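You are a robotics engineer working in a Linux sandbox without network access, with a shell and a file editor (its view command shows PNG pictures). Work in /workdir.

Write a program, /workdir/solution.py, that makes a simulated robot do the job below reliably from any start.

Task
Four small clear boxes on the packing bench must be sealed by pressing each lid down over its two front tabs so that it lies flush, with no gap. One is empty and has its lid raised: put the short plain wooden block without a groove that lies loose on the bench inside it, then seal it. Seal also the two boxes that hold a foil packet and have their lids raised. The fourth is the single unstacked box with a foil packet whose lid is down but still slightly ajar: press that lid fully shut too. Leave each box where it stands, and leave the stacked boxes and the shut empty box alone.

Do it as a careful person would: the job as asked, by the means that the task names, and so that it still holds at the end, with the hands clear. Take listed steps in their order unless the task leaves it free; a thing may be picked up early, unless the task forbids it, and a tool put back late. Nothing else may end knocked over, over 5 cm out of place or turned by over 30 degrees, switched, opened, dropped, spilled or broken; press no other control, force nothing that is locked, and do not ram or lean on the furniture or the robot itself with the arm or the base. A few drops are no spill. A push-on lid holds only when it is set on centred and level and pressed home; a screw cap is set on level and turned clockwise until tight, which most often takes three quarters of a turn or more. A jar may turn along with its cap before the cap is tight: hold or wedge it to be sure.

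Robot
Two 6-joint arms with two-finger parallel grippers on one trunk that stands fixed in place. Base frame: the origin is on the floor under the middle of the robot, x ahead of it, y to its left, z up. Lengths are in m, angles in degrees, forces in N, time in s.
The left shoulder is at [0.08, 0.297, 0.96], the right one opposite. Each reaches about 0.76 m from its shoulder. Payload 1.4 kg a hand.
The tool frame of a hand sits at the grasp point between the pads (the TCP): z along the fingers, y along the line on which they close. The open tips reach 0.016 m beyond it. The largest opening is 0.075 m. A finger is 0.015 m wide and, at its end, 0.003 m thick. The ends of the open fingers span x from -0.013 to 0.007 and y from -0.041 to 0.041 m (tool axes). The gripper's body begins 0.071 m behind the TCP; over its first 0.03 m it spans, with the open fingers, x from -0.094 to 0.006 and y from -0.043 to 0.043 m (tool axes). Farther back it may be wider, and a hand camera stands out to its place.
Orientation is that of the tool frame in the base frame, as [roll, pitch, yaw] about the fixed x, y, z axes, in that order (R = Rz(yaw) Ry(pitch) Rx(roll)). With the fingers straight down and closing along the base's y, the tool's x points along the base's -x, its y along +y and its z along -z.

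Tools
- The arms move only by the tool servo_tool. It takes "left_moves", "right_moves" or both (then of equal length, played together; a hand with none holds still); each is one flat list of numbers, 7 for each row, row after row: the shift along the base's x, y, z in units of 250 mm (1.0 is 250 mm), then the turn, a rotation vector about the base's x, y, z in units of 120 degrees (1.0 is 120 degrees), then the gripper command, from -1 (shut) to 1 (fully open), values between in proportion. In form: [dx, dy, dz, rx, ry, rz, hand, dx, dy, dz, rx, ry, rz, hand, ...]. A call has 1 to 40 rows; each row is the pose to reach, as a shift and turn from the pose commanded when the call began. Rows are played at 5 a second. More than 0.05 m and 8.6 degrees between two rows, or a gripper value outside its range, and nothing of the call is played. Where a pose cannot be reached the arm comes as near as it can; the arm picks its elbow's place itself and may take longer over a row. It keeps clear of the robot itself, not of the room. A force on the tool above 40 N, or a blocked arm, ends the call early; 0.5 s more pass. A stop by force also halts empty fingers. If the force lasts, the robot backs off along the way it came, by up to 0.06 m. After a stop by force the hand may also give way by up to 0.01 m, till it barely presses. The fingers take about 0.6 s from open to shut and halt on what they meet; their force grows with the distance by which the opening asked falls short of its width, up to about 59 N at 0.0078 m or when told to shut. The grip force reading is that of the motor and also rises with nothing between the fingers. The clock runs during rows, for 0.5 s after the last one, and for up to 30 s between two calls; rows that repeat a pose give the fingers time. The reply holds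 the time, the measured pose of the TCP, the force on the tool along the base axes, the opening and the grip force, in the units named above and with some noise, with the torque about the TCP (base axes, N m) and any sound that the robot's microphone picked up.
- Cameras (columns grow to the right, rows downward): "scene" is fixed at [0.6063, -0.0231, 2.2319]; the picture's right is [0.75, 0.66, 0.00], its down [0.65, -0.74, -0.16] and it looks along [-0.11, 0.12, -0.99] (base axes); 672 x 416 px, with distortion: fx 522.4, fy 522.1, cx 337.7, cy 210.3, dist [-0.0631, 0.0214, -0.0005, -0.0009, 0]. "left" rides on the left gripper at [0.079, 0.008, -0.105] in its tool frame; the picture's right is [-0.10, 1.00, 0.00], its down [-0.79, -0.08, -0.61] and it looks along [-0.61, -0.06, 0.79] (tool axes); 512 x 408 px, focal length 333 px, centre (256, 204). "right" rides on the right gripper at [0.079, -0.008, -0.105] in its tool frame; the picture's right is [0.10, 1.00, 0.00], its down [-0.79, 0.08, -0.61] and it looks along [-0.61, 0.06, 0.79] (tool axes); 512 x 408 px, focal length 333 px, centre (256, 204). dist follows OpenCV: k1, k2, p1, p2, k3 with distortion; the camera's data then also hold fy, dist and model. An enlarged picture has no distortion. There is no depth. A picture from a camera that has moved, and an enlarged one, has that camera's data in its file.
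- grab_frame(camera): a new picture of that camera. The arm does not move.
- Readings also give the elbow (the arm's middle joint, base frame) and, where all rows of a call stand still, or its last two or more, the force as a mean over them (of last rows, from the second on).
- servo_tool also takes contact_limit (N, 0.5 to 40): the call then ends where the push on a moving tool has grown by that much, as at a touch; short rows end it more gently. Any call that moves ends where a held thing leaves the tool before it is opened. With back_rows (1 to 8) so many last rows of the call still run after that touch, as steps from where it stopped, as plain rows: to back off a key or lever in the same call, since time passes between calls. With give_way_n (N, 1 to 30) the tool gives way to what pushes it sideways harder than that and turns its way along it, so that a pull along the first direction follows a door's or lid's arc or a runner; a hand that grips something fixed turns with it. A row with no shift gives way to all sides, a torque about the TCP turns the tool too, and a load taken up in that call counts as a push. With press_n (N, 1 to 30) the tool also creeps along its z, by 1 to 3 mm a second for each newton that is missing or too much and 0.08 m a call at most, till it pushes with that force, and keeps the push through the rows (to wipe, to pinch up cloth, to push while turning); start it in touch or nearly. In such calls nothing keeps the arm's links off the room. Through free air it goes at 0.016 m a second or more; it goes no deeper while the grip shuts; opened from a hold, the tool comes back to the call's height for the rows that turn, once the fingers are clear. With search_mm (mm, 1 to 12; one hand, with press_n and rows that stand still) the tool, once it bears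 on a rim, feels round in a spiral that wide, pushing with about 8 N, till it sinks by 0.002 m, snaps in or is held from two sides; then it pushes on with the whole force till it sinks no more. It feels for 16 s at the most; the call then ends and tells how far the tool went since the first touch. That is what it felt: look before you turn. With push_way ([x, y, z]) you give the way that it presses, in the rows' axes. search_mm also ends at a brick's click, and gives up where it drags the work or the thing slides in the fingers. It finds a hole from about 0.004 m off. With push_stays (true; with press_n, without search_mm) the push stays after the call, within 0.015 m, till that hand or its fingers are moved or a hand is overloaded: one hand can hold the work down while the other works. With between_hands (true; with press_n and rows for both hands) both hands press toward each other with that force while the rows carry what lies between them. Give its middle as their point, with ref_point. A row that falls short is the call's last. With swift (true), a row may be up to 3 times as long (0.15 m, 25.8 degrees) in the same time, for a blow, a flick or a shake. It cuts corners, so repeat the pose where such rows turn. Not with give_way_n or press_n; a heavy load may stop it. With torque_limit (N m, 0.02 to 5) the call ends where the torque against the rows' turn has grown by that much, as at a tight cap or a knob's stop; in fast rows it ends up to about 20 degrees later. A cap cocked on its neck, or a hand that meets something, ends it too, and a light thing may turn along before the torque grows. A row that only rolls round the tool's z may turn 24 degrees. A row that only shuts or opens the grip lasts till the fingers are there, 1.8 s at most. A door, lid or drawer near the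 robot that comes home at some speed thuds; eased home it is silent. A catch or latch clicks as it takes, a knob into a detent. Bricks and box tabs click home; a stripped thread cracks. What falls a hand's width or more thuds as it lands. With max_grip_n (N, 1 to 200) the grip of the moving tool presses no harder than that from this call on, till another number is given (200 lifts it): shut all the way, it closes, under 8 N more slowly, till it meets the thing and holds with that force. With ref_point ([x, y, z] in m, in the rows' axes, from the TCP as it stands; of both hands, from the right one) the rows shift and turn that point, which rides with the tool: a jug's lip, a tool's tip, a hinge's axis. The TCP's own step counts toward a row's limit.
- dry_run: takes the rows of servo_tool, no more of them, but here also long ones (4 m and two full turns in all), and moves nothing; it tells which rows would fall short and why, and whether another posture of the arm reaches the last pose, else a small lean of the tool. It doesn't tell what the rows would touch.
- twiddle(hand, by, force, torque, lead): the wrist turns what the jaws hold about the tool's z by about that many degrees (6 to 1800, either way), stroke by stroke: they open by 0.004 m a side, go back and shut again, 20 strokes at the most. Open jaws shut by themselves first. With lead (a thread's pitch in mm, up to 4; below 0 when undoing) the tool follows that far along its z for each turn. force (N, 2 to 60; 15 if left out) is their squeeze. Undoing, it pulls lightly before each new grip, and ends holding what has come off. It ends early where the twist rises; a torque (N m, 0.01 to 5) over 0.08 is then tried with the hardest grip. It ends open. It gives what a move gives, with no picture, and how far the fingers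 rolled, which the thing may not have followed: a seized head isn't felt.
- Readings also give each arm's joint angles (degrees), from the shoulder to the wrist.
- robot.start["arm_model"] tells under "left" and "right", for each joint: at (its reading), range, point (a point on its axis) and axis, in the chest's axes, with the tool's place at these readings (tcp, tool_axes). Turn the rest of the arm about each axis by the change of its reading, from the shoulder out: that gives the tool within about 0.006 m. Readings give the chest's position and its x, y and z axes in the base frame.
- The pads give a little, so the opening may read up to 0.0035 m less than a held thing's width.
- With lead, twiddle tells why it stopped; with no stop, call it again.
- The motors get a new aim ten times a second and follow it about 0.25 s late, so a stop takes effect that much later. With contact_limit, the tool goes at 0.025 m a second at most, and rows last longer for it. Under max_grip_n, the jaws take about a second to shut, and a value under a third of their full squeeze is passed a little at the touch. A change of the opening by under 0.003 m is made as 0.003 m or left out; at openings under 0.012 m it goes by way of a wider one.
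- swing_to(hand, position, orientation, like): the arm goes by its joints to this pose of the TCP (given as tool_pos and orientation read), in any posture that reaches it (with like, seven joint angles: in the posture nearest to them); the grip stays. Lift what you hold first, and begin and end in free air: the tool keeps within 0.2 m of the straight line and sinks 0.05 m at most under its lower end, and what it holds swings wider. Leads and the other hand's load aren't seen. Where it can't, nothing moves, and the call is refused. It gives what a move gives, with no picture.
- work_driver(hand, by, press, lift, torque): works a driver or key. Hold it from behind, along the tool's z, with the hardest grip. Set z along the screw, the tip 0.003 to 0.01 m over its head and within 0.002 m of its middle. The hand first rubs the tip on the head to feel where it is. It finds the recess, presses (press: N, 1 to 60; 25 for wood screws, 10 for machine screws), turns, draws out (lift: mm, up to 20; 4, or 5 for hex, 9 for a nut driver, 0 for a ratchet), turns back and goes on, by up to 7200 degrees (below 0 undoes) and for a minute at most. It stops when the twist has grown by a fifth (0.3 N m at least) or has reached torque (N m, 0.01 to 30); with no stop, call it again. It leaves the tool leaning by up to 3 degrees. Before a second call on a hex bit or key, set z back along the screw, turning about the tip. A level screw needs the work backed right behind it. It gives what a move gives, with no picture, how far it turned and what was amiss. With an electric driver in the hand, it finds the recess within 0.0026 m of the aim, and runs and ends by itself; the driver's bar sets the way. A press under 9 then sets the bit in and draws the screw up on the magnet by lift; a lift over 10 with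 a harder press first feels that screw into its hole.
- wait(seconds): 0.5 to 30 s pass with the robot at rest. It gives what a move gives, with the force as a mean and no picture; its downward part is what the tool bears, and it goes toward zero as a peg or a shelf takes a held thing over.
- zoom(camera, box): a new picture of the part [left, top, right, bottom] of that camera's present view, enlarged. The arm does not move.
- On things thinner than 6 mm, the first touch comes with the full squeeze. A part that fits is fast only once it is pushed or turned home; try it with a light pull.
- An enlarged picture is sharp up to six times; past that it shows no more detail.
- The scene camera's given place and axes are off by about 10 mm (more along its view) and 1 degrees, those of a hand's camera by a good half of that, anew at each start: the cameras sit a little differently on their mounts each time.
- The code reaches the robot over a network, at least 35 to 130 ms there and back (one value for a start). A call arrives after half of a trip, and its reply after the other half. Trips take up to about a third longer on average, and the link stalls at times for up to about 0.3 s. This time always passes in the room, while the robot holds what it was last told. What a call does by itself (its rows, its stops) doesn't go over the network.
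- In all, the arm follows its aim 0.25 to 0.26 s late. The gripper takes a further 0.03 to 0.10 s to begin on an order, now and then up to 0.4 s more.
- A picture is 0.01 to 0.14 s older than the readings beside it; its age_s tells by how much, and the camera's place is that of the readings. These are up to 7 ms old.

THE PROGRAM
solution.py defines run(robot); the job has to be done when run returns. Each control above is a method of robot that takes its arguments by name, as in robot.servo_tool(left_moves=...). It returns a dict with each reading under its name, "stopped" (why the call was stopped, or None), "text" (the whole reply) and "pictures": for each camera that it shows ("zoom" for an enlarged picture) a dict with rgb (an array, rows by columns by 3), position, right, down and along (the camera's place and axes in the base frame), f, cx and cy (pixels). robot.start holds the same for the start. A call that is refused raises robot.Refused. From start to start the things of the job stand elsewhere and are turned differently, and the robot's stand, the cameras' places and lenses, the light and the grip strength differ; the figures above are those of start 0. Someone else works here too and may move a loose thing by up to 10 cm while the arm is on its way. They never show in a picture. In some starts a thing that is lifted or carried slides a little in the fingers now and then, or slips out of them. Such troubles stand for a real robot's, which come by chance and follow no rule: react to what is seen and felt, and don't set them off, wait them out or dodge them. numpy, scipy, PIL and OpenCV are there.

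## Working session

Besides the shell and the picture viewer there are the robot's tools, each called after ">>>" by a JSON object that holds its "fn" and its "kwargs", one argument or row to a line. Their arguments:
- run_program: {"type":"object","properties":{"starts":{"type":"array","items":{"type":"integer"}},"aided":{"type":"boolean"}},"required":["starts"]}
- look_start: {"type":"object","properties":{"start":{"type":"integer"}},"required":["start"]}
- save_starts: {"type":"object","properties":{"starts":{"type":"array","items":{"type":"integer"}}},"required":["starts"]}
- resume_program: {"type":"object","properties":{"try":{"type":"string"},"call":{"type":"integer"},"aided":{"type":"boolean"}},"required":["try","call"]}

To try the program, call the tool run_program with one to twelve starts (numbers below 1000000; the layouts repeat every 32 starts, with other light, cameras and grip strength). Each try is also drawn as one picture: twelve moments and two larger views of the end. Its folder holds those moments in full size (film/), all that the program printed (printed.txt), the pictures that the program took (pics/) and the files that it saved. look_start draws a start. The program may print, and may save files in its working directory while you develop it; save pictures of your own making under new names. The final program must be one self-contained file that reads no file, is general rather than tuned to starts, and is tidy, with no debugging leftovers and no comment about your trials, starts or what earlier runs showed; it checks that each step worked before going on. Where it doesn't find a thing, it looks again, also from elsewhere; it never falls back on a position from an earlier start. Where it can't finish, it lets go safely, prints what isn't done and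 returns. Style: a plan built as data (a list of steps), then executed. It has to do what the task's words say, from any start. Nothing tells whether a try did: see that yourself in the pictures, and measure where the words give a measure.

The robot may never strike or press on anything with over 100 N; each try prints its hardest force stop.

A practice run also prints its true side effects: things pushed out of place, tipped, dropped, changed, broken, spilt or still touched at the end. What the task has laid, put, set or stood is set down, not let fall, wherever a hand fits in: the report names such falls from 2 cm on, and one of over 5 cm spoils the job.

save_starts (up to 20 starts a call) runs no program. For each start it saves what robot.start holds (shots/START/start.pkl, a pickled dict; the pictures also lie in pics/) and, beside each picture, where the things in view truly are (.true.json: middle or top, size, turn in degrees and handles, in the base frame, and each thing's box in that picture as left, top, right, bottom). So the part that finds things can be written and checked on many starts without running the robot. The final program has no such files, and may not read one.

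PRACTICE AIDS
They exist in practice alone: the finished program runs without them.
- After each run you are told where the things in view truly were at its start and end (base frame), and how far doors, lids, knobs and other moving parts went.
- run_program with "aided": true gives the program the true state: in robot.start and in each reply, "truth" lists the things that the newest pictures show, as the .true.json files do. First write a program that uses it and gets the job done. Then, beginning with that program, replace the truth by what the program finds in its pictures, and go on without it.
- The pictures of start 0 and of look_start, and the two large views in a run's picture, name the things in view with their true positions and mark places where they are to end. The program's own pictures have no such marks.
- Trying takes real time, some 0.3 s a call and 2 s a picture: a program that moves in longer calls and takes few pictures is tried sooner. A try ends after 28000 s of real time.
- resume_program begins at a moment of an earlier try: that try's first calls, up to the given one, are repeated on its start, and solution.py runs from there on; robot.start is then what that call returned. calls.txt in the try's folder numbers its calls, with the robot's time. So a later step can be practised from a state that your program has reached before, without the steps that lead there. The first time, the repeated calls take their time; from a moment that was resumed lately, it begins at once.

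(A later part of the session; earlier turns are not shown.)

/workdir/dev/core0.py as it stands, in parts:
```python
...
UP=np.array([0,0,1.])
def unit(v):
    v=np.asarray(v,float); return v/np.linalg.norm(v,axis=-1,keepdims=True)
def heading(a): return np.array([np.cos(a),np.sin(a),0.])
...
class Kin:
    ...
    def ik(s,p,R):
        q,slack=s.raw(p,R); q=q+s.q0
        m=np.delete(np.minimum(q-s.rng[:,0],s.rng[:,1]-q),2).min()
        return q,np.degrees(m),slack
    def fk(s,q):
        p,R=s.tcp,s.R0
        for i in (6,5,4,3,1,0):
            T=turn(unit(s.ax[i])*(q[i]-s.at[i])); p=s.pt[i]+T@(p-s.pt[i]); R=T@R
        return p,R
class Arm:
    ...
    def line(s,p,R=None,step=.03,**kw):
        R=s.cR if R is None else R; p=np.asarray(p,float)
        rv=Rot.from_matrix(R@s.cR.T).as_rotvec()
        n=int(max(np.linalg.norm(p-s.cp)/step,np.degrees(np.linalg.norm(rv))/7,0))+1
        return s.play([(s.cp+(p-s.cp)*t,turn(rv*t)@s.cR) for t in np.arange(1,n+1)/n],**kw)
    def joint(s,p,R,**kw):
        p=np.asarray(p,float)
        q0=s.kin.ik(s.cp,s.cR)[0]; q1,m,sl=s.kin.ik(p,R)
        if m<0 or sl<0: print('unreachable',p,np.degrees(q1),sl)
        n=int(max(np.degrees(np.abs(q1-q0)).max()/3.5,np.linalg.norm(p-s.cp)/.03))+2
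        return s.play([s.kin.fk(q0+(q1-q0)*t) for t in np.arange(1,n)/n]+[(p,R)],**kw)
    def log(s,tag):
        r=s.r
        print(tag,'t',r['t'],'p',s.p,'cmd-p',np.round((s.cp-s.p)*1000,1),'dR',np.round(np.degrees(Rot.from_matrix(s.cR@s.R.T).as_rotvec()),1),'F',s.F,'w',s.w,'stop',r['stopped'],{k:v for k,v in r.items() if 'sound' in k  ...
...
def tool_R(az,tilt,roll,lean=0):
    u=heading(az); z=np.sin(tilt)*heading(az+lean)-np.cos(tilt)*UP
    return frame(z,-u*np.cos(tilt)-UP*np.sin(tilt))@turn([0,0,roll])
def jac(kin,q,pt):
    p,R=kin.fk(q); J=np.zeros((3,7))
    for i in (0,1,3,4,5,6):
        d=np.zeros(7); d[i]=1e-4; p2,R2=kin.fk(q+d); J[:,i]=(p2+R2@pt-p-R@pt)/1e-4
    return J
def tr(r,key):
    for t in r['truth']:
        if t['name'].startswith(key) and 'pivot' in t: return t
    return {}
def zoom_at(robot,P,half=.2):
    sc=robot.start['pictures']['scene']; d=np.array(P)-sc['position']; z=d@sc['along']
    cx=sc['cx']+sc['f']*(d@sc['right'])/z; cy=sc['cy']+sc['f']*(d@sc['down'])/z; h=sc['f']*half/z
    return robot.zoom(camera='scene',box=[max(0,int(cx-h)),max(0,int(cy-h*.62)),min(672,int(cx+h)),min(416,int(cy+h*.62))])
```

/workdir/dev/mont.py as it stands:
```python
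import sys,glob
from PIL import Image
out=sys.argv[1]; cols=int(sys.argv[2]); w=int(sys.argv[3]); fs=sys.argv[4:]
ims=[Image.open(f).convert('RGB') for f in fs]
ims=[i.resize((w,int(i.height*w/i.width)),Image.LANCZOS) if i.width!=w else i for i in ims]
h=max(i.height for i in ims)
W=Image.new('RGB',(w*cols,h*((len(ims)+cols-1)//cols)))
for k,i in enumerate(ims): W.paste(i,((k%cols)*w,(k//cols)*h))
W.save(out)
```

View /workdir/pics/h.png

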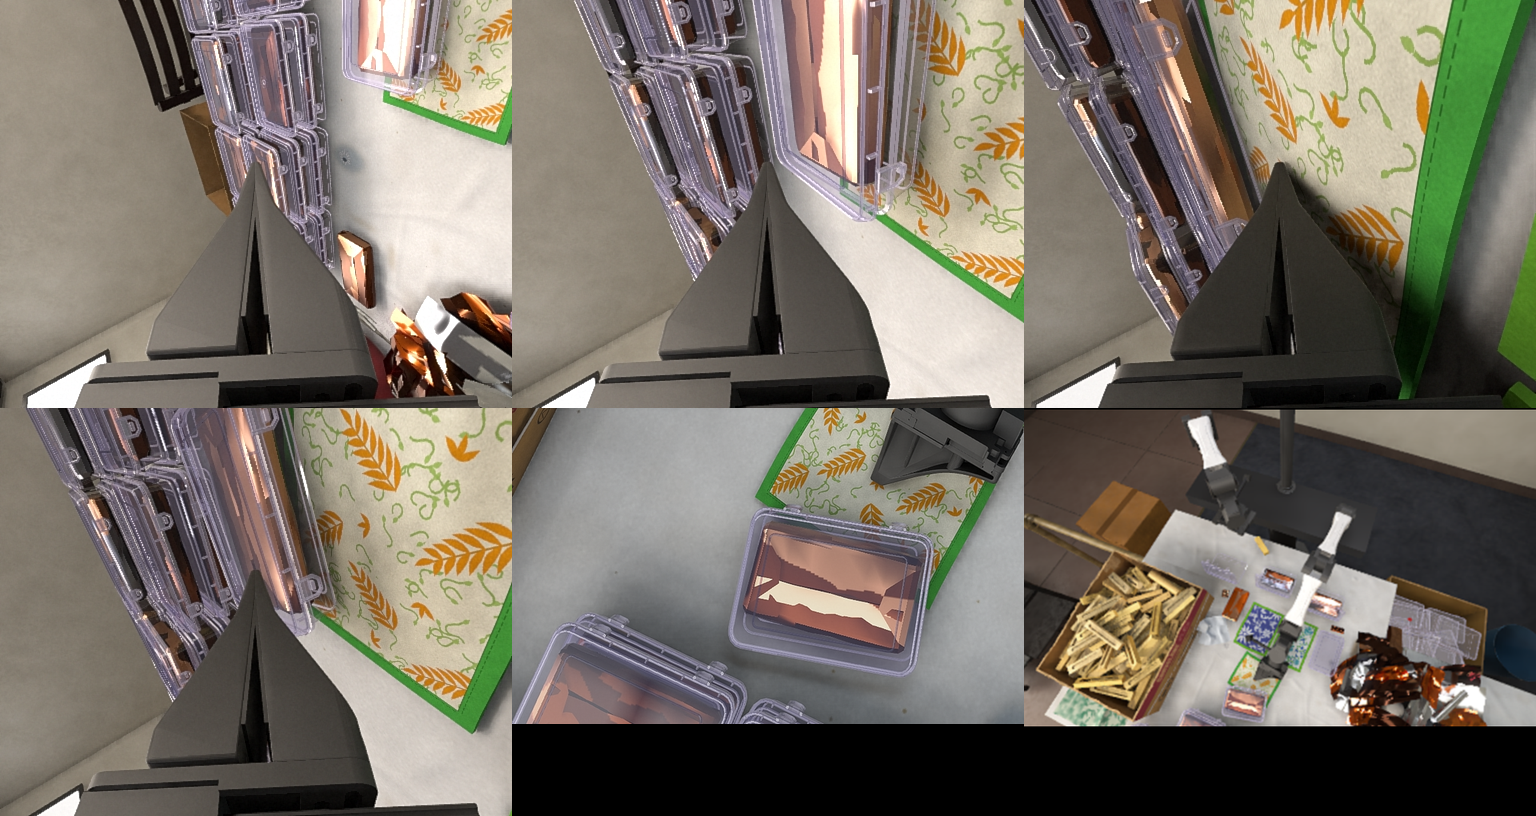

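```bash
cd /workdir/dev && cat > e2.py <<'E'
def bx(r):
    return [(t['centre'],t['yaw'],t['tilt']) for t in r['truth'] if t['name']=='single packed box']
def run(robot):
    L=Arm(robot,'left')
    C=tr(robot.start,'single'); piv=np.array(C['pivot']); ax=unit(C['axis']); back=np.cross(ax,UP)
    P=piv-.088*back+.03*ax+[0,0,.018]
    d=P-L.kin.base; az=np.arctan2(d[1],d[0]); print('radial',np.hypot(d[0],d[1]))
    for t in range(20,75,1):
        R=tool_R(az,np.radians(t),np.radians(-90)); p=P-.016*R[:,2]
        if L.kin.ik(p,R)[2]>.004: break
    print('tilt',t,np.degrees(L.kin.ik(p,R)[0]))
    L.joint(p+[0,0,.2]-.1*heading(az),R,grip=-1)
    L.joint(p+[0,0,.04],R); L.log('hover'); robot.grab_frame(camera='left')
    L.line(p,step=.01); L.log('touch'); robot.grab_frame(camera='left'); zoom_at(robot,piv)
    q=L.kin.ik(p,R)[0]; J=jac(L.kin,q,np.array([0,0,.016])); K=np.array([80,80,80,80,9,10,10.])
    for F in range(3,28,3):
        L.line(*L.kin.fk(q-J[2]*F/K),step=.015)
        print(F,L.p,'tilt %.0f'%np.degrees(np.arccos(-L.R[2,2])),L.F,tr(L.r,'single').get('now'),np.round(np.degrees(q-J[2]*F/K-L.q)[[1,3,4]],1),np.round(np.degrees(L.q)[3]),bx(L.r),L.r.get('heard'),L.r['stopped'])
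        if F%6==0: robot.grab_frame(camera='left'); zoom_at(robot,piv)
        if L.r['stopped']: break
    L.line(p+[0,0,.04],R); L.log('up'); robot.grab_frame(camera='left')
E
cat core0.py e2.py > ../solution.py
```

```text
(no output)
```

>>> {"fn": "run_program", "kwargs": {
  "starts": [3],
  "aided": true
}}

```text
start 3: the program ran to its end; ended at 20 s after 20 calls; force stops 0; side effects: box work tipped; packet work tipped; packet work was pushed out of place; box work was pushed out of place; box work lid is still touched; picture: runs/007_start3/film.png
truly, at the start (base frame, m): highest block of the red basin middle [0.25, -0.011, 0.771], turned 52.0 degrees; reserve clear box top [0.408, -0.107, 0.763], turned -92.0 degrees; reserve clear box lid middle [0.462, -0.108, 0.841], turned to 85.0 degrees (shut 0.0, open 175.0); top box of the fourth front stack from the left li middle [0.458, 0.34, 0.841], turned to 80.0 degrees (shut 0.0, open 175.0); top box of the third front stack from the left lid middle [0.437, 0.12, 0.841], turned to 80.0 degrees (shut 0.0, open 175.0); single packed box lid middle [0.83, 0.156, 0.801], turned to 3.8 degrees (shut 0.0, open 175.0); boxed foil packet middle [0.385, 0.12, 0.775], turned -90.0 degrees; top box of the third front stack from the left middle [0.386, 0.12, 0.773], turned -90.0 degrees; boxed foil packet middle [0.412, 0.34, 0.775], turned -90.0 degrees; top box of the fourth front stack from the left middle [0.407, 0.34, 0.773], turned -90.0 degrees; reserve clear box middle [0.406, -0.107, 0.773], turned -92.0 degrees; square foil scrap middle [0.516, -0.072, 0.763], its own corners [[0.529, -0.054, 0.76], [0.496, -0.063, 0.76], [0.503, -0.09, 0.764], [0.536, -0.081, 0.765]], 100%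 lying open; long foil scrap middle [0.491, 0.425, 0.761], its own corners [[0.478, 0.452, 0.76], [0.482, 0.397, 0.76], [0.504, 0.398, 0.76], [0.501, 0.453, 0.76]], 100% lying open; loose foil packet middle [0.544, -0.007, 0.771], turned -1.0 degrees; teal flowered mat middle [0.603, 0.273, 0.762], its own corners [[0.512, 0.349, 0.762], [0.503, 0.21, 0.762], [0.693, 0.198, 0.762], [0.701, 0.337, 0.762]], 100% lying open; blue flowered mat middle [0.601, 0.122, 0.762], its own corners [[0.513, 0.202, 0.762], [0.504, 0.057, 0.762], [0.688, 0.045, 0.762], [0.697, 0.19, 0.762]], 100% lying open
truly, at the end (base frame, m): highest block of the red basin middle [0.25, -0.011, 0.771], turned 52.0 degrees; reserve clear box top [0.408, -0.107, 0.763], turned -92.0 degrees; reserve clear box lid middle [0.462, -0.108, 0.841], turned to 85.0 degrees (shut 0.0, open 175.0); top box of the fourth front stack from the left li middle [0.458, 0.34, 0.841], turned to 80.0 degrees (shut 0.0, open 175.0); top box of the third front stack from the left lid middle [0.437, 0.12, 0.841], turned to 80.0 degrees (shut 0.0, open 175.0); single packed box lid middle [0.791, 0.158, 0.805], turned to -0.0 degrees (shut 0.0, open 175.0); single box's foil packet middle [0.805, 0.154, 0.806], turned -107.0 degrees; single packed box middle [0.807, 0.153, 0.816], turned -107.0 degrees; leaf print mat middle [0.785, 0.186, 0.762], its own corners [[0.733, 0.287, 0.762], [0.699, 0.115, 0.762], [0.834, 0.087, 0.762], [0.868, 0.258, 0.762]], 100% lying open; blue flowered mat middle [0.601, 0.122, 0.762], its own corners [[0.513, 0.202, 0.762], [0.504, 0.057, 0.762], [0.688, 0.045, 0.762], [0.697, 0.19, 0.762]], 100% lying open; teal flowered mat middle [0.603, 0.273, 0.762], its own corners [[0.512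, 0.349, 0.762], [0.503, 0.21, 0.762], [0.693, 0.198, 0.762], [0.701, 0.337, 0.762]], 100% lying open; stacked clear box lid middle [1.012, 0.232, 0.829], turned to -0.0 degrees (shut 0.0, open 175.0); stacked clear box middle [1.012, 0.232, 0.809], turned -91.0 degrees; stacked clear box lid middle [1.012, 0.232, 0.794], turned to -0.0 degrees (shut 0.0, open 175.0); boxed foil packet middle [1.017, 0.232, 0.811], turned -91.0 degrees; boxed foil packet middle [1.012, 0.232, 0.775], turned -92.0 degrees
truly, parts that move: reserve clear box lid turns from 0 (shut) to 175 (open) degrees: 85 at the start, 85 to 85 on the way, 85 at the end; top box of the fourth front stack from the left li turns from 0 (shut) to 175 (open) degrees: 80 at the start, 80 to 80 on the way, 80 at the end; top box of the third front stack from the left lid turns from 0 (shut) to 175 (open) degrees: 80 at the start, 80 to 80 on the way, 80 at the end; single packed box lid turns from 0 (shut) to 175 (open) degrees: 3.8 at the start, -0 to 3.8 on the way, -0 at the end; empty clear box lid turns from 0 (shut) to 175 (open) degrees: 0 at the start, 0 to 0 on the way, 0 at the end; stacked clear box lid turns from 0 (shut) to 175 (open) degrees: -0 at the start, -0 to -0 on the way, -0 at the end; stacked clear box lid turns from 0 (shut) to 175 (open) degrees: -0 at the start, -0 to -0 on the way, -0 at the end
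radial 0.7454735601979379
tilt 58 [ 4.3213 83.1402  0.     31.5305  7.4064 86.3918 87.7495]
hover t 8.2 p [0.7852 0.1929 0.8635] cmd-p [-1.6 -2.1 -7. ] dR [-0.1  0.4 -0.1] F [-13.1   1.1   1.2] w 0.0 stop None {}
touch t 9.9 p [0.7853 0.1927 0.8275] cmd-p [ -1.7  -1.9 -11. ] dR [-0.1  0.6  0. ] F [ 0.3 -0.3  1.8] w 0.0 stop None {}
3 [0.7821 0.1927 0.8105] tilt 57 [-3.   0.8  3.2] 3.2 [1.5 0.3 4.3] 32.0 [([0.831, 0.156, 0.777], -94.0, 0)] None None
6 [0.7796 0.193  0.8065] tilt 57 [ 8.2 -1.1  2.7] 2.5 [ 3.5 -0.1  8.6] 34.0 [([0.831, 0.159, 0.777], -90.0, 1)] None None
9 [0.7782 0.1932 0.8026] tilt 56 [-3.2  0.8  7.4] 2.0 [ 4.8  1.2 11.8] 33.0 [([0.831, 0.159, 0.778], -89.0, 1)] None None
12 [0.7758 0.1943 0.7977] tilt 55 [ 4.4 -0.2  9.7] -0.0 [ 5.9  3.1 14.2] 32.0 [([0.831, 0.158, 0.778], -90.0, 2)] click None
15 [0.7758 0.1949 0.7963] tilt 54 [-2.5  0.8 14.3] -0.0 [ 7.   5.  17.4] 32.0 [([0.831, 0.158, 0.778], -89.0, 2)] None None
18 [0.7641 0.1937 0.7705] tilt 51 [-12.6   0.    5.1] -0.0 [ 8.3  2.5 22.4] 35.0 [([0.784, 0.158, 0.81], -101.0, 144)] None stopped in row 3 (left hand): the arm was blocked (hand on something outside); the commanded pose is now the measured one
up t 19.8 p [0.7721 0.1919 0.8312] cmd-p [11.5 -1.1 25.3] dR [-1.1 -4.9 -0.2] F [17.3 -1.4 -4.3] w 0.0 stop None {}
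```

```bash
cd /workdir; mkdir -p data; cp -r runs/007_start3/pics data/r007; cp -r runs/006_start3/pics data/r006; ls data/r007/*.png | xargs -n1 basename | tr '\n' ' '; python3 dev/mont.py pics/h.png 3 512 $(ls data/r007/*left.png | sed -n '3,5p') $(ls data/r007/*zoom.png | head -3)
```

```text
000_left.png 000_right.png 000_scene.png 004_left.png 006_left.png 007_zoom.png 010_left.png 011_zoom.png 015_left.png 016_zoom.png 019_left.png 020_zoom.png 023_left.png 
```

View /workdir/pics/h.png

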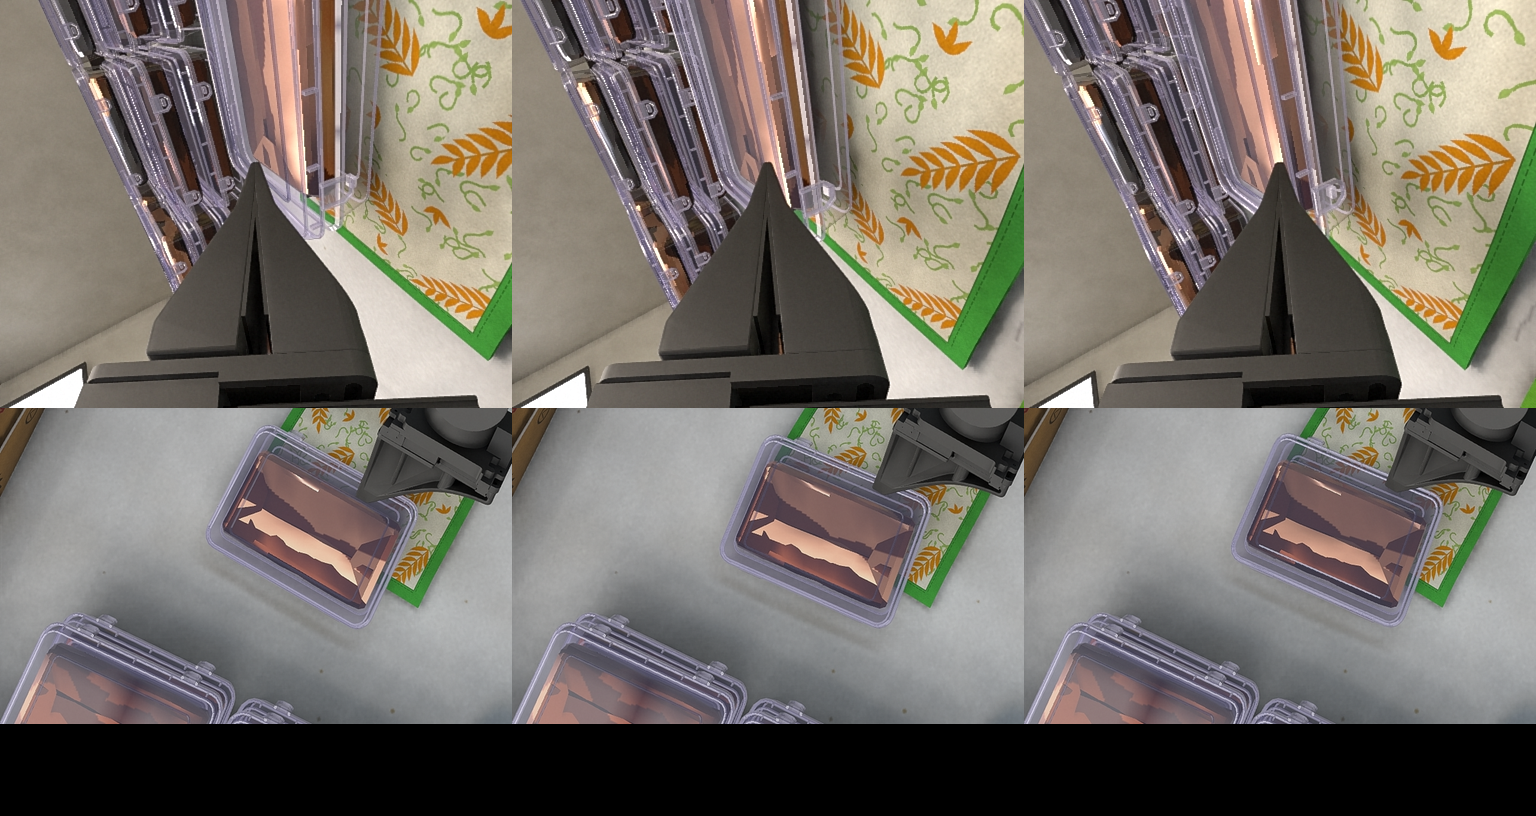

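```bash
cd /workdir
cd dev && cat > e3.py <<'E'
import cv2
def look_pose(arm,P,dist=.3):
    side=1 if arm.side=='left' else -1
    cam=np.array([.079,.008*side,-.105]); aim=unit(np.array([-.61,-.06*side,.79])-.25*np.array([-.79,-.08*side,-.61]))
    d=P-arm.kin.base; az=np.arctan2(d[1],d[0])
    for t in range(-20,70,2):
        R=tool_R(az,np.radians(t),0); p=P-R@(cam+dist*aim)
        if p[2]<.94: p=p-R@aim*(.94-p[2])/-(R@aim)[2]
        q,m,sl=arm.kin.ik(p,R)
        if m>3 and sl>.02 and p[0]>.19: return p,R
def run(robot):
    L=Arm(robot,'left'); R=Arm(robot,'right'); D=[]; TT={}
    def keep(tag,r,cam,arm=None):
        p=dict(r['pictures'][cam]); p['rgb']=cv2.imencode('.png',p['rgb'])[1]
        for t in r['truth']: TT[t['name']+('#top' if 'top' in t else '')]=t
        D.append(dict(tag=tag,pic=p,truth=r['truth'],arm=arm and dict(side=arm.side,p=arm.p,R=arm.R,q=arm.q,w=arm.w)))
    keep('start',robot.start,'scene')
    for a,s in((L,1),(R,-1)):
        az=np.radians(85*s); a.joint(a.kin.base*[1,1,0]+.24*heading(az)+[0,0,1.06],tool_R(az,np.radians(20),0))
    keep('scene',robot.grab_frame(camera='scene'),'scene')
    sc=robot.start['pictures']['scene']
    g=np.array([[x,y,.787] for x in np.arange(.12,1.05,.03) for y in np.arange(-.7,.75,.03) if np.hypot(x-.06,abs(y)-.3)<.95])
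    d=g-sc['position']; z=d@sc['along']; u=sc['cx']+sc['f']*(d@sc['right'])/z; v=sc['cy']+sc['f']*(d@sc['down'])/z
    n=int(np.ceil(np.median(z)/sc['f']/.0013)); print('n',n)
    for i in range(n):
        for j in range(n):
            b=[672*i/n,416*j/n,672*(i+1)/n,416*(j+1)/n]
            if ((u>b[0])&(u<b[2])&(v>b[1])&(v<b[3])).sum()>3:
                keep('tile',robot.zoom(camera='scene',box=[max(0,int(b[0]-6)),max(0,int(b[1]-4)),min(672,int(b[2]+6)),min(416,int(b[3]+4))]),'zoom')
    names=dict(A='top box of the fourth front stack from the left li',B='top box of the third front stack from the left lid',C='single packed box lid',E='reserve clear box lid',K='highest block of the red basin')
    P={}
    for k,nm in names.items():
        t=TT[nm]; P[k]=np.array(t['centre']) if k=='K' else np.array(t['pivot'])-.054*np.cross(unit(t['axis']),UP)
        keep('zoom'+k,zoom_at(robot,P[k]+[0,0,.02],.22),'zoom')
    for a,s in((L,1),(R,-1)):
        for k in 'ABCEK':
            if (P[k][1]>0 and k not in 'EK')==(s>0):
                lp=look_pose(a,P[k])
                if lp is None: print('no look',k); continue
                a.joint(*lp); keep('look'+k,robot.grab_frame(camera=a.side),a.side,a)
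        az=np.radians(85*s); a.joint(a.kin.base*[1,1,0]+.24*heading(az)+[0,0,1.06],tool_R(az,np.radians(20),0))
    pickle.dump(dict(D=D,TT=TT),open('data.pkl','wb'))
E
cat core0.py e3.py > ../solution.py
```

```text
(no output)
```

>>> {"fn": "run_program", "kwargs": {
  "starts": [0,3,9,15,21,22],
  "aided": true
}}

```text
start 0: the program ran to its end; ended at 46 s after 28 calls; force stops 0; side effects: none; picture: runs/008_start0/film.png
truly, at the start (base frame, m): highest block of the red basin middle [0.498, -0.137, 0.771], turned -40.0 degrees; reserve clear box top [0.676, -0.028, 0.763], turned -41.0 degrees; reserve clear box lid middle [0.711, 0.013, 0.841], turned to 85.0 degrees (shut 0.0, open 175.0); top box of the fourth front stack from the left li middle [0.368, 0.288, 0.841], turned to 80.0 degrees (shut 0.0, open 175.0); top box of the third front stack from the left lid middle [0.521, 0.13, 0.841], turned to 80.0 degrees (shut 0.0, open 175.0); single packed box lid middle [0.749, 0.452, 0.801], turned to 3.8 degrees (shut 0.0, open 175.0); boxed foil packet middle [0.338, 0.253, 0.775], turned -41.0 degrees; top box of the fourth front stack from the left middle [0.334, 0.249, 0.773], turned -41.0 degrees; long foil scrap middle [0.324, 0.368, 0.761], its own corners [[0.295, 0.376, 0.76], [0.34, 0.343, 0.76], [0.353, 0.361, 0.76], [0.309, 0.394, 0.76]], 100% lying open; empty clear box lid middle [0.405, 0.439, 0.794], turned to 0.0 degrees (shut 0.0, open 175.0); empty clear box middle [0.405, 0.439, 0.774], turned -132.0 degrees; used foil sheet middle [0.22, 0.481, 0.777], its own corners [[0.145, 0.472, 0.771], [0.248, 0.406, 0.763], [0.288, 0.485, 0.785], [0.198, 0.56, 0.79]], 100% lying open; teal flowered mat middle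 [0.513, 0.355, 0.762], its own corners [[0.396, 0.335, 0.762], [0.496, 0.238, 0.762], [0.628, 0.375, 0.762], [0.528, 0.471, 0.762]], 100% lying open; crumpled foil wad middle [0.315, 0.511, 0.774], turned 14.0 degrees; used foil sheet middle [0.335, 0.548, 0.821], its own corners [[0.311, 0.505, 0.824], [0.371, 0.543, 0.828], [0.364, 0.599, 0.83], [0.291, 0.546, 0.822]], 100% lying open; boxed foil packet middle [0.488, 0.09, 0.775], turned -41.0 degrees
truly, at the end (base frame, m): highest block of the red basin middle [0.498, -0.137, 0.771], turned -40.0 degrees; reserve clear box top [0.676, -0.028, 0.763], turned -41.0 degrees; reserve clear box lid middle [0.711, 0.013, 0.841], turned to 85.0 degrees (shut 0.0, open 175.0); top box of the fourth front stack from the left li middle [0.368, 0.288, 0.841], turned to 80.0 degrees (shut 0.0, open 175.0); top box of the third front stack from the left lid middle [0.521, 0.13, 0.841], turned to 80.0 degrees (shut 0.0, open 175.0); single packed box lid middle [0.749, 0.452, 0.801], turned to 3.8 degrees (shut 0.0, open 175.0); used foil sheet middle [0.125, 0.63, 0.799], its own corners [[0.119, 0.575, 0.799], [0.181, 0.631, 0.805], [0.141, 0.692, 0.788], [0.046, 0.616, 0.796]], 96% lying open; used foil sheet middle [0.229, 0.545, 0.799], its own corners [[0.162, 0.496, 0.771], [0.3, 0.481, 0.803], [0.337, 0.586, 0.807], [0.124, 0.621, 0.814]], 90% lying open; used foil sheet middle [0.138, 0.517, 0.761], its own corners [[0.163, 0.612, 0.776], [0.059, 0.461, 0.737], [0.113, 0.421, 0.747], [0.216, 0.572, 0.788]], 100% lying open; used foil sheet middle [0.254, 0.59, 0.813], its own corners [[0.16, 0.575, 0.805], [0.338, 0.552, 0.812], [0.358, 0.611, 0.816], [0.153, 0.637, 0.811]], 99% lying open; used foil sheet middle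 [0.093, 0.675, 0.786], its own corners [[0.095, 0.618, 0.81], [0.157, 0.676, 0.797], [0.105, 0.76, 0.784], [0.006, 0.666, 0.787]], 92% lying open; used foil sheet middle [0.22, 0.481, 0.777], its own corners [[0.145, 0.472, 0.771], [0.248, 0.406, 0.763], [0.288, 0.485, 0.785], [0.198, 0.56, 0.79]], 100% lying open; long dark foil sheet across the heap's middle middle [0.269, 0.634, 0.819], its own corners [[0.148, 0.633, 0.816], [0.358, 0.569, 0.812], [0.399, 0.641, 0.816], [0.163, 0.697, 0.832]], 92% lying open; used foil sheet middle [0.335, 0.548, 0.821], its own corners [[0.311, 0.505, 0.824], [0.371, 0.543, 0.828], [0.364, 0.599, 0.83], [0.291, 0.546, 0.822]], 100% lying open; grey pebble middle [0.258, 0.702, 0.791], turned -11.0 degrees; used foil sheet middle [0.199, 0.755, 0.793], its own corners [[0.141, 0.654, 0.806], [0.304, 0.777, 0.815], [0.221, 0.826, 0.775], [0.126, 0.764, 0.792]], 89% lying open
truly, parts that move: reserve clear box lid turns from 0 (shut) to 175 (open) degrees: 85 at the start, 85 to 85 on the way, 85 at the end; top box of the fourth front stack from the left li turns from 0 (shut) to 175 (open) degrees: 80 at the start, 80 to 80 on the way, 80 at the end; top box of the third front stack from the left lid turns from 0 (shut) to 175 (open) degrees: 80 at the start, 80 to 80 on the way, 80 at the end; single packed box lid turns from 0 (shut) to 175 (open) degrees: 3.8 at the start, 3.8 to 3.8 on the way, 3.8 at the end; empty clear box lid turns from 0 (shut) to 175 (open) degrees: 0 at the start, 0 to 0 on the way, 0 at the end
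n 3

start 3: the program ran to its end; ended at 55 s after 29 calls; force stops 0; side effects: none; picture: runs/008_start3/film.png
truly, at the start (base frame, m): highest block of the red basin middle [0.25, -0.011, 0.771], turned 52.0 degrees; reserve clear box top [0.408, -0.107, 0.763], turned -92.0 degrees; reserve clear box lid middle [0.462, -0.108, 0.841], turned to 85.0 degrees (shut 0.0, open 175.0); top box of the fourth front stack from the left li middle [0.458, 0.34, 0.841], turned to 80.0 degrees (shut 0.0, open 175.0); top box of the third front stack from the left lid middle [0.437, 0.12, 0.841], turned to 80.0 degrees (shut 0.0, open 175.0); single packed box lid middle [0.83, 0.156, 0.801], turned to 3.8 degrees (shut 0.0, open 175.0); boxed foil packet middle [0.385, 0.12, 0.775], turned -90.0 degrees; top box of the third front stack from the left middle [0.386, 0.12, 0.773], turned -90.0 degrees; boxed foil packet middle [0.412, 0.34, 0.775], turned -90.0 degrees; top box of the fourth front stack from the left middle [0.407, 0.34, 0.773], turned -90.0 degrees; reserve clear box middle [0.406, -0.107, 0.773], turned -92.0 degrees; square foil scrap middle [0.516, -0.072, 0.763], its own corners [[0.529, -0.054, 0.76], [0.496, -0.063, 0.76], [0.503, -0.09, 0.764], [0.536, -0.081, 0.765]], 100% lying open; long foil scrap middle [0.491, 0.425, 0.761], its own corners [[0.478, 0.452, 0.76], [0.482, 0.397, 0.76], [0.504, 0.398, 0.76], [0.501, 0.453, 0.76]], 100% lying open; loose foil packet middle [0.544, -0.007, 0.771], turned -1.0 degrees; teal flowered mat middle [0.603, 0.273, 0.762], its own corners [[0.512, 0.349, 0.762], [0.503, 0.21, 0.762], [0.693, 0.198, 0.762], [0.701, 0.337, 0.762]], 100% lying open; blue flowered mat middle [0.601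, 0.122, 0.762], its own corners [[0.513, 0.202, 0.762], [0.504, 0.057, 0.762], [0.688, 0.045, 0.762], [0.697, 0.19, 0.762]], 100% lying open
truly, at the end (base frame, m): highest block of the red basin middle [0.25, -0.011, 0.771], turned 52.0 degrees; reserve clear box top [0.408, -0.107, 0.763], turned -92.0 degrees; reserve clear box lid middle [0.462, -0.108, 0.841], turned to 85.0 degrees (shut 0.0, open 175.0); top box of the fourth front stack from the left li middle [0.458, 0.34, 0.841], turned to 80.0 degrees (shut 0.0, open 175.0); top box of the third front stack from the left lid middle [0.437, 0.12, 0.841], turned to 80.0 degrees (shut 0.0, open 175.0); single packed box lid middle [0.83, 0.156, 0.801], turned to 3.8 degrees (shut 0.0, open 175.0)
truly, parts that move: reserve clear box lid turns from 0 (shut) to 175 (open) degrees: 85 at the start, 85 to 85 on the way, 85 at the end; top box of the fourth front stack from the left li turns from 0 (shut) to 175 (open) degrees: 80 at the start, 80 to 80 on the way, 80 at the end; top box of the third front stack from the left lid turns from 0 (shut) to 175 (open) degrees: 80 at the start, 80 to 80 on the way, 80 at the end; single packed box lid turns from 0 (shut) to 175 (open) degrees: 3.8 at the start, 3.8 to 3.8 on the way, 3.8 at the end; empty clear box lid turns from 0 (shut) to 175 (open) degrees: 0 at the start, 0 to 0 on the way, 0 at the end
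n 3

start 9: the program ran to its end; ended at 55 s after 28 calls; force stops 0; side effects: none; picture: runs/008_start9/film.png
truly, at the start (base frame, m): highest block of the red basin middle [0.247, -0.077, 0.771], turned 79.0 degrees; reserve clear box top [0.334, -0.221, 0.763], turned -142.0 degrees; reserve clear box lid middle [0.367, -0.263, 0.841], turned to 85.0 degrees (shut 0.0, open 175.0); top box of the fourth front stack from the left li middle [0.704, 0.021, 0.841], turned to 80.0 degrees (shut 0.0, open 175.0); top box of the third front stack from the left lid middle [0.519, -0.1, 0.841], turned to 80.0 degrees (shut 0.0, open 175.0); single packed box lid middle [0.79, -0.385, 0.801], turned to 3.8 degrees (shut 0.0, open 175.0); reserve clear box middle [0.333, -0.219, 0.773], turned -142.0 degrees; half-round grooved block middle [0.309, -0.458, 0.9], turned -153.0 degrees; grooved block middle [0.311, -0.451, 0.883], turned -147.0 degrees; half-round grooved block middle [0.41, -0.431, 0.9], turned 105.0 degrees; square foil scrap middle [0.417, -0.281, 0.763], its own corners [[0.439, -0.28, 0.76], [0.412, -0.26, 0.76], [0.395, -0.283, 0.764], [0.422, -0.303, 0.765]], 100% lying open; half-round grooved block middle [0.385, -0.447, 0.882], turned 94.0 degrees; boxed foil packet middle [0.486, -0.059, 0.775], turned -142.0 degrees; grooved block middle [0.44, -0.423, 0.869], turned -54.0 degrees; grooved block middle [0.437, -0.444, 0.895], turned -75.0 degrees; top box of the third front stack from the left middle [0.487, -0.06, 0.773], turned -142.0 degrees
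truly, at the end (base frame, m): highest block of the red basin middle [0.247, -0.077, 0.771], turned 79.0 degrees; reserve clear box top [0.334, -0.221, 0.763], turned -142.0 degrees; reserve clear box lid middle [0.367, -0.263, 0.841], turned to 85.0 degrees (shut 0.0, open 175.0); top box of the fourth front stack from the left li middle [0.704, 0.021, 0.841], turned to 80.0 degrees (shut 0.0, open 175.0); top box of the third front stack from the left lid middle [0.519, -0.1, 0.841], turned to 80.0 degrees (shut 0.0, open 175.0); single packed box lid middle [0.79, -0.385, 0.801], turned to 3.8 degrees (shut 0.0, open 175.0); half-round grooved block middle [0.216, -0.613, 0.894], turned -156.0 degrees; half-round grooved block middle [0.233, -0.565, 0.887], turned -149.0 degrees; grooved block middle [0.233, -0.534, 0.885], turned -162.0 degrees; grooved block middle [0.174, -0.597, 0.847], turned 100.0 degrees; grooved block middle [0.222, -0.606, 0.878], turned -149.0 degrees; grooved block middle [0.233, -0.633, 0.881], turned -149.0 degrees; half-round grooved block middle [0.222, -0.592, 0.848], turned -62.0 degrees; grooved block middle [0.224, -0.694, 0.891], turned 104.0 degrees; half-round grooved block middle [0.276, -0.542, 0.877], turned -122.0 degrees; grooved block middle [0.263, -0.563, 0.847], turned -52.0 degrees
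truly, parts that move: reserve clear box lid turns from 0 (shut) to 175 (open) degrees: 85 at the start, 85 to 85 on the way, 85 at the end; top box of the fourth front stack from the left li turns from 0 (shut) to 175 (open) degrees: 80 at the start, 80 to 80 on the way, 80 at the end; top box of the third front stack from the left lid turns from 0 (shut) to 175 (open) degrees: 80 at the start, 80 to 80 on the way, 80 at the end; single packed box lid turns from 0 (shut) to 175 (open) degrees: 3.8 at the start, 3.8 to 3.8 on the way, 3.8 at the end
n 3

start 15: the program ran to its end; ended at 47 s after 31 calls; force stops 0; side effects: none; picture: runs/008_start15/film.png
truly, at the start (base frame, m): highest block of the red basin middle [0.506, -0.126, 0.771], turned 113.0 degrees; reserve clear box top [0.673, -0.084, 0.763], turned -47.0 degrees; reserve clear box lid middle [0.713, -0.047, 0.841], turned to 85.0 degrees (shut 0.0, open 175.0); top box of the fourth front stack from the left li middle [0.404, 0.267, 0.841], turned to 80.0 degrees (shut 0.0, open 175.0); top box of the third front stack from the left lid middle [0.539, 0.091, 0.841], turned to 80.0 degrees (shut 0.0, open 175.0); single packed box lid middle [0.802, 0.384, 0.801], turned to 3.8 degrees (shut 0.0, open 175.0); boxed foil packet middle [0.37, 0.236, 0.775], turned -47.0 degrees; top box of the fourth front stack from the left middle [0.367, 0.232, 0.773], turned -47.0 degrees; long foil scrap middle [0.371, 0.351, 0.761], its own corners [[0.343, 0.362, 0.76], [0.383, 0.324, 0.76], [0.399, 0.341, 0.76], [0.359, 0.379, 0.76]], 100% lying open; empty clear box lid middle [0.46, 0.412, 0.794], turned to 0.0 degrees (shut 0.0, open 175.0); used foil sheet middle [0.281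, 0.476, 0.777], its own corners [[0.206, 0.475, 0.771], [0.3, 0.398, 0.763], [0.348, 0.472, 0.785], [0.268, 0.557, 0.79]], 100% lying open; empty clear box middle [0.459, 0.412, 0.774], turned -138.0 degrees; crumpled foil wad middle [0.378, 0.494, 0.774], turned 8.0 degrees; used foil sheet middle [0.403, 0.529, 0.821], its own corners [[0.374, 0.489, 0.824], [0.438, 0.519, 0.828], [0.438, 0.576, 0.83], [0.359, 0.532, 0.822]], 100% lying open; boxed foil packet middle [0.5, 0.056, 0.775], turned -47.0 degrees; teal flowered mat middle [0.557, 0.316, 0.762], its own corners [[0.438, 0.309, 0.762], [0.526, 0.202, 0.762], [0.674, 0.322, 0.762], [0.585, 0.43, 0.762]], 100% lying open
truly, at the end (base frame, m): highest block of the red basin middle [0.506, -0.126, 0.771], turned 113.0 degrees; reserve clear box top [0.673, -0.084, 0.763], turned -47.0 degrees; reserve clear box lid middle [0.713, -0.047, 0.841], turned to 85.0 degrees (shut 0.0, open 175.0); top box of the fourth front stack from the left li middle [0.404, 0.267, 0.841], turned to 80.0 degrees (shut 0.0, open 175.0); top box of the third front stack from the left lid middle [0.539, 0.091, 0.841], turned to 80.0 degrees (shut 0.0, open 175.0); single packed box lid middle [0.802, 0.384, 0.801], turned to 3.8 degrees (shut 0.0, open 175.0); used foil sheet middle [0.204, 0.635, 0.799], its own corners [[0.192, 0.581, 0.799], [0.259, 0.629, 0.805], [0.227, 0.695, 0.788], [0.123, 0.63, 0.796]], 96% lying open; used foil sheet middle [0.178, 0.683, 0.786], its own corners [[0.173, 0.627, 0.81], [0.241, 0.677, 0.797], [0.199, 0.766, 0.784], [0.09, 0.685, 0.787]], 92% lying open; used foil sheet middle [0.203, 0.521, 0.761], its own corners [[0.239, 0.612, 0.776], [0.118, 0.475, 0.737], [0.167, 0.429, 0.747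], [0.288, 0.567, 0.788]], 100% lying open; used foil sheet middle [0.059, 0.726, 0.788], its own corners [[-0.031, 0.72, 0.816], [0.09, 0.659, 0.77], [0.144, 0.735, 0.766], [0.028, 0.79, 0.775]], 89% lying open; used foil sheet middle [0.109, 0.714, 0.782], its own corners [[0.112, 0.772, 0.77], [0.051, 0.708, 0.795], [0.102, 0.655, 0.781], [0.167, 0.721, 0.767]], 100% lying open; used foil sheet middle [0.298, 0.538, 0.799], its own corners [[0.224, 0.498, 0.771], [0.36, 0.466, 0.803], [0.409, 0.566, 0.807], [0.201, 0.626, 0.814]], 90% lying open; used foil sheet middle [0.281, 0.476, 0.777], its own corners [[0.206, 0.475, 0.771], [0.3, 0.398, 0.763], [0.348, 0.472, 0.785], [0.268, 0.557, 0.79]], 100% lying open; used foil sheet middle [0.327, 0.58, 0.813], its own corners [[0.232, 0.576, 0.805], [0.406, 0.533, 0.812], [0.433, 0.588, 0.816], [0.233, 0.638, 0.811]], 99% lying open; used foil sheet middle [0.147, 0.782, 0.789], its own corners [[0.067, 0.76, 0.788], [0.228, 0.777, 0.778], [0.226, 0.805, 0.787], [0.065, 0.789, 0.78]], 91% lying open; long dark foil sheet across the heap's middle middle [0.347, 0.622, 0.819], its own corners [[0.227, 0.635, 0.816], [0.428, 0.547, 0.812], [0.477, 0.613, 0.816], [0.249, 0.697, 0.832]], 92% lying open
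truly, parts that move: reserve clear box lid turns from 0 (shut) to 175 (open) degrees: 85 at the start, 85 to 85 on the way, 85 at the end; top box of the fourth front stack from the left li turns from 0 (shut) to 175 (open) degrees: 80 at the start, 80 to 80 on the way, 80 at the end; top box of the third front stack from the left lid turns from 0 (shut) to 175 (open) degrees: 80 at the start, 80 to 80 on the way, 80 at the end; single packed box lid turns from 0 (shut) to 175 (open) degrees: 3.8 at the start, 3.8 to 3.8 on the way, 3.8 at the end; empty clear box lid turns from 0 (shut) to 175 (open) degrees: 0 at the start, 0 to 0 on the way, 0 at the end
n 4

start 21: the program ran to its end; ended at 53 s after 29 calls; force stops 0; side effects: none; picture: runs/008_start21/film.png
truly, at the start (base frame, m): highest block of the red basin middle [0.249, -0.275, 0.771], turned -1.0 degrees; reserve clear box top [0.407, -0.396, 0.763], turned -90.0 degrees; reserve clear box lid middle [0.46, -0.396, 0.841], turned to 85.0 degrees (shut 0.0, open 175.0); top box of the fourth front stack from the left li middle [0.449, 0.044, 0.841], turned to 80.0 degrees (shut 0.0, open 175.0); top box of the third front stack from the left lid middle [0.428, -0.176, 0.841], turned to 80.0 degrees (shut 0.0, open 175.0); single packed box lid middle [0.82, -0.142, 0.801], turned to 3.8 degrees (shut 0.0, open 175.0); boxed foil packet middle [0.403, 0.044, 0.775], turned -90.0 degrees; top box of the fourth front stack from the left middle [0.398, 0.045, 0.773], turned -90.0 degrees; reserve clear box middle [0.405, -0.396, 0.773], turned -90.0 degrees; boxed foil packet middle [0.376, -0.175, 0.775], turned -90.0 degrees; top box of the third front stack from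 the left middle [0.376, -0.175, 0.773], turned -90.0 degrees; square foil scrap middle [0.506, -0.369, 0.763], its own corners [[0.518, -0.351, 0.76], [0.486, -0.359, 0.76], [0.493, -0.387, 0.764], [0.526, -0.378, 0.765]], 100% lying open; loose foil packet middle [0.533, -0.304, 0.771], turned -1.0 degrees; long foil scrap middle [0.483, 0.129, 0.761], its own corners [[0.47, 0.156, 0.76], [0.473, 0.101, 0.76], [0.496, 0.102, 0.76], [0.492, 0.157, 0.76]], 100% lying open; half-round grooved block middle [0.618, -0.468, 0.9], turned 156.0 degrees; grooved block middle [0.572, -0.557, 0.883], turned -96.0 degrees
truly, at the end (base frame, m): highest block of the red basin middle [0.249, -0.275, 0.771], turned -1.0 degrees; reserve clear box top [0.407, -0.396, 0.763], turned -90.0 degrees; reserve clear box lid middle [0.46, -0.396, 0.841], turned to 85.0 degrees (shut 0.0, open 175.0); top box of the fourth front stack from the left li middle [0.449, 0.044, 0.841], turned to 80.0 degrees (shut 0.0, open 175.0); top box of the third front stack from the left lid middle [0.428, -0.176, 0.841], turned to 80.0 degrees (shut 0.0, open 175.0); single packed box lid middle [0.82, -0.142, 0.801], turned to 3.8 degrees (shut 0.0, open 175.0)
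truly, parts that move: reserve clear box lid turns from 0 (shut) to 175 (open) degrees: 85 at the start, 85 to 85 on the way, 85 at the end; top box of the fourth front stack from the left li turns from 0 (shut) to 175 (open) degrees: 80 at the start, 80 to 80 on the way, 80 at the end; top box of the third front stack from the left lid turns from 0 (shut) to 175 (open) degrees: 80 at the start, 80 to 80 on the way, 80 at the end; single packed box lid turns from 0 (shut) to 175 (open) degrees: 3.8 at the start, 3.8 to 3.8 on the way, 3.8 at the end; empty clear box lid turns from 0 (shut) to 175 (open) degrees: 0 at the start, 0 to 0 on the way, 0 at the end
n 3

start 22: the program ran to its end; ended at 54 s after 28 calls; force stops 0; side effects: none; picture: runs/008_start22/film.png
truly, at the start (base frame, m): highest block of the red basin middle [0.209, -0.25, 0.771], turned 43.0 degrees; reserve clear box top [0.352, -0.156, 0.763], turned -92.0 degrees; reserve clear box lid middle [0.406, -0.158, 0.841], turned to 85.0 degrees (shut 0.0, open 175.0); top box of the fourth front stack from the left li middle [0.405, 0.282, 0.841], turned to 80.0 degrees (shut 0.0, open 175.0); top box of the third front stack from the left lid middle [0.378, 0.063, 0.841], turned to 80.0 degrees (shut 0.0, open 175.0); single packed box lid middle [0.771, 0.088, 0.801], turned to 3.8 degrees (shut 0.0, open 175.0); boxed foil packet middle [0.326, 0.065, 0.775], turned -92.0 degrees; top box of the third front stack from the left middle [0.327, 0.065, 0.773], turned -92.0 degrees; boxed foil packet middle [0.359, 0.284, 0.775], turned -92.0 degrees; reserve clear box middle [0.35, -0.156, 0.773], turned -92.0 degrees; top box of the fourth front stack from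 the left middle [0.354, 0.284, 0.773], turned -92.0 degrees; square foil scrap middle [0.452, -0.132, 0.763], its own corners [[0.465, -0.114, 0.76], [0.432, -0.122, 0.76], [0.439, -0.149, 0.764], [0.472, -0.141, 0.765]], 100% lying open; blue flowered mat middle [0.542, 0.061, 0.762], its own corners [[0.456, 0.142, 0.762], [0.443, -0.002, 0.762], [0.627, -0.019, 0.762], [0.64, 0.125, 0.762]], 100% lying open; loose foil packet middle [0.481, -0.067, 0.771], turned -3.0 degrees; teal flowered mat middle [0.548, 0.211, 0.762], its own corners [[0.459, 0.29, 0.762], [0.447, 0.151, 0.762], [0.636, 0.134, 0.762], [0.648, 0.272, 0.762]], 100% lying open; half-round grooved block middle [0.562, -0.233, 0.9], turned 155.0 degrees
truly, at the end (base frame, m): highest block of the red basin middle [0.209, -0.25, 0.771], turned 43.0 degrees; reserve clear box top [0.352, -0.156, 0.763], turned -92.0 degrees; reserve clear box lid middle [0.406, -0.158, 0.841], turned to 85.0 degrees (shut 0.0, open 175.0); top box of the fourth front stack from the left li middle [0.405, 0.282, 0.841], turned to 80.0 degrees (shut 0.0, open 175.0); top box of the third front stack from the left lid middle [0.378, 0.063, 0.841], turned to 80.0 degrees (shut 0.0, open 175.0); single packed box lid middle [0.771, 0.088, 0.801], turned to 3.8 degrees (shut 0.0, open 175.0)
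truly, parts that move: reserve clear box lid turns from 0 (shut) to 175 (open) degrees: 85 at the start, 85 to 85 on the way, 85 at the end; top box of the fourth front stack from the left li turns from 0 (shut) to 175 (open) degrees: 80 at the start, 80 to 80 on the way, 80 at the end; top box of the third front stack from the left lid turns from 0 (shut) to 175 (open) degrees: 80 at the start, 80 to 80 on the way, 80 at the end; single packed box lid turns from 0 (shut) to 175 (open) degrees: 3.8 at the start, 3.8 to 3.8 on the way, 3.8 at the end; empty clear box lid turns from 0 (shut) to 175 (open) degrees: 0 at the start, 0 to 0 on the way, 0 at the end
n 3
```

```bash
cd /workdir; for s in 0 3 9 15 21 22; do cp runs/008_start$s/data.pkl data/d$s.pkl; done; ls -la data/*.pkl | awk '{print $5,$9}'
cat > dev/ds.py <<'E'
import pickle,cv2,numpy as np
NAMES=dict(A='top box of the fourth front stack from the left li',B='top box of the third front stack from the left lid',C='single packed box lid',E='reserve clear box lid',K='highest block of the red basin',S='empty clear box lid')
def load(s):
    d=pickle.load(open(f'/workdir/data/d{s}.pkl','rb'))
    for e in d['D']: e['pic']['rgb']=cv2.imdecode(e['pic']['rgb'],1)
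    return d
def get(d,tag): return [e for e in d['D'] if e['tag']==tag]
def save(name,ims,cols):
    h=max(i.shape[0] for i in ims); w=max(i.shape[1] for i in ims)
    W=np.zeros((h*((len(ims)+cols-1)//cols),w*cols,3),np.uint8)
    for k,i in enumerate(ims):
        if i.ndim==2: i=np.dstack([i]*3)
        W[(k//cols)*h:(k//cols)*h+i.shape[0],(k%cols)*w:(k%cols)*w+i.shape[1]]=i
    cv2.imwrite('/workdir/pics/'+name,W[...,::-1])
E
cd dev; python3 - <<'E'
from ds import *
ims=[]
for s in (0,9,15,22):
    d=load(s)
    for k in 'ACE': ims.append(get(d,'look'+k)[0]['pic']['rgb'][:280])
save('h.png',ims,3)
E
```

```text
9061176 data/d0.pkl
8359569 data/d15.pkl
7440993 data/d21.pkl
7896690 data/d22.pkl
7743730 data/d3.pkl
8177899 data/d9.pkl
```

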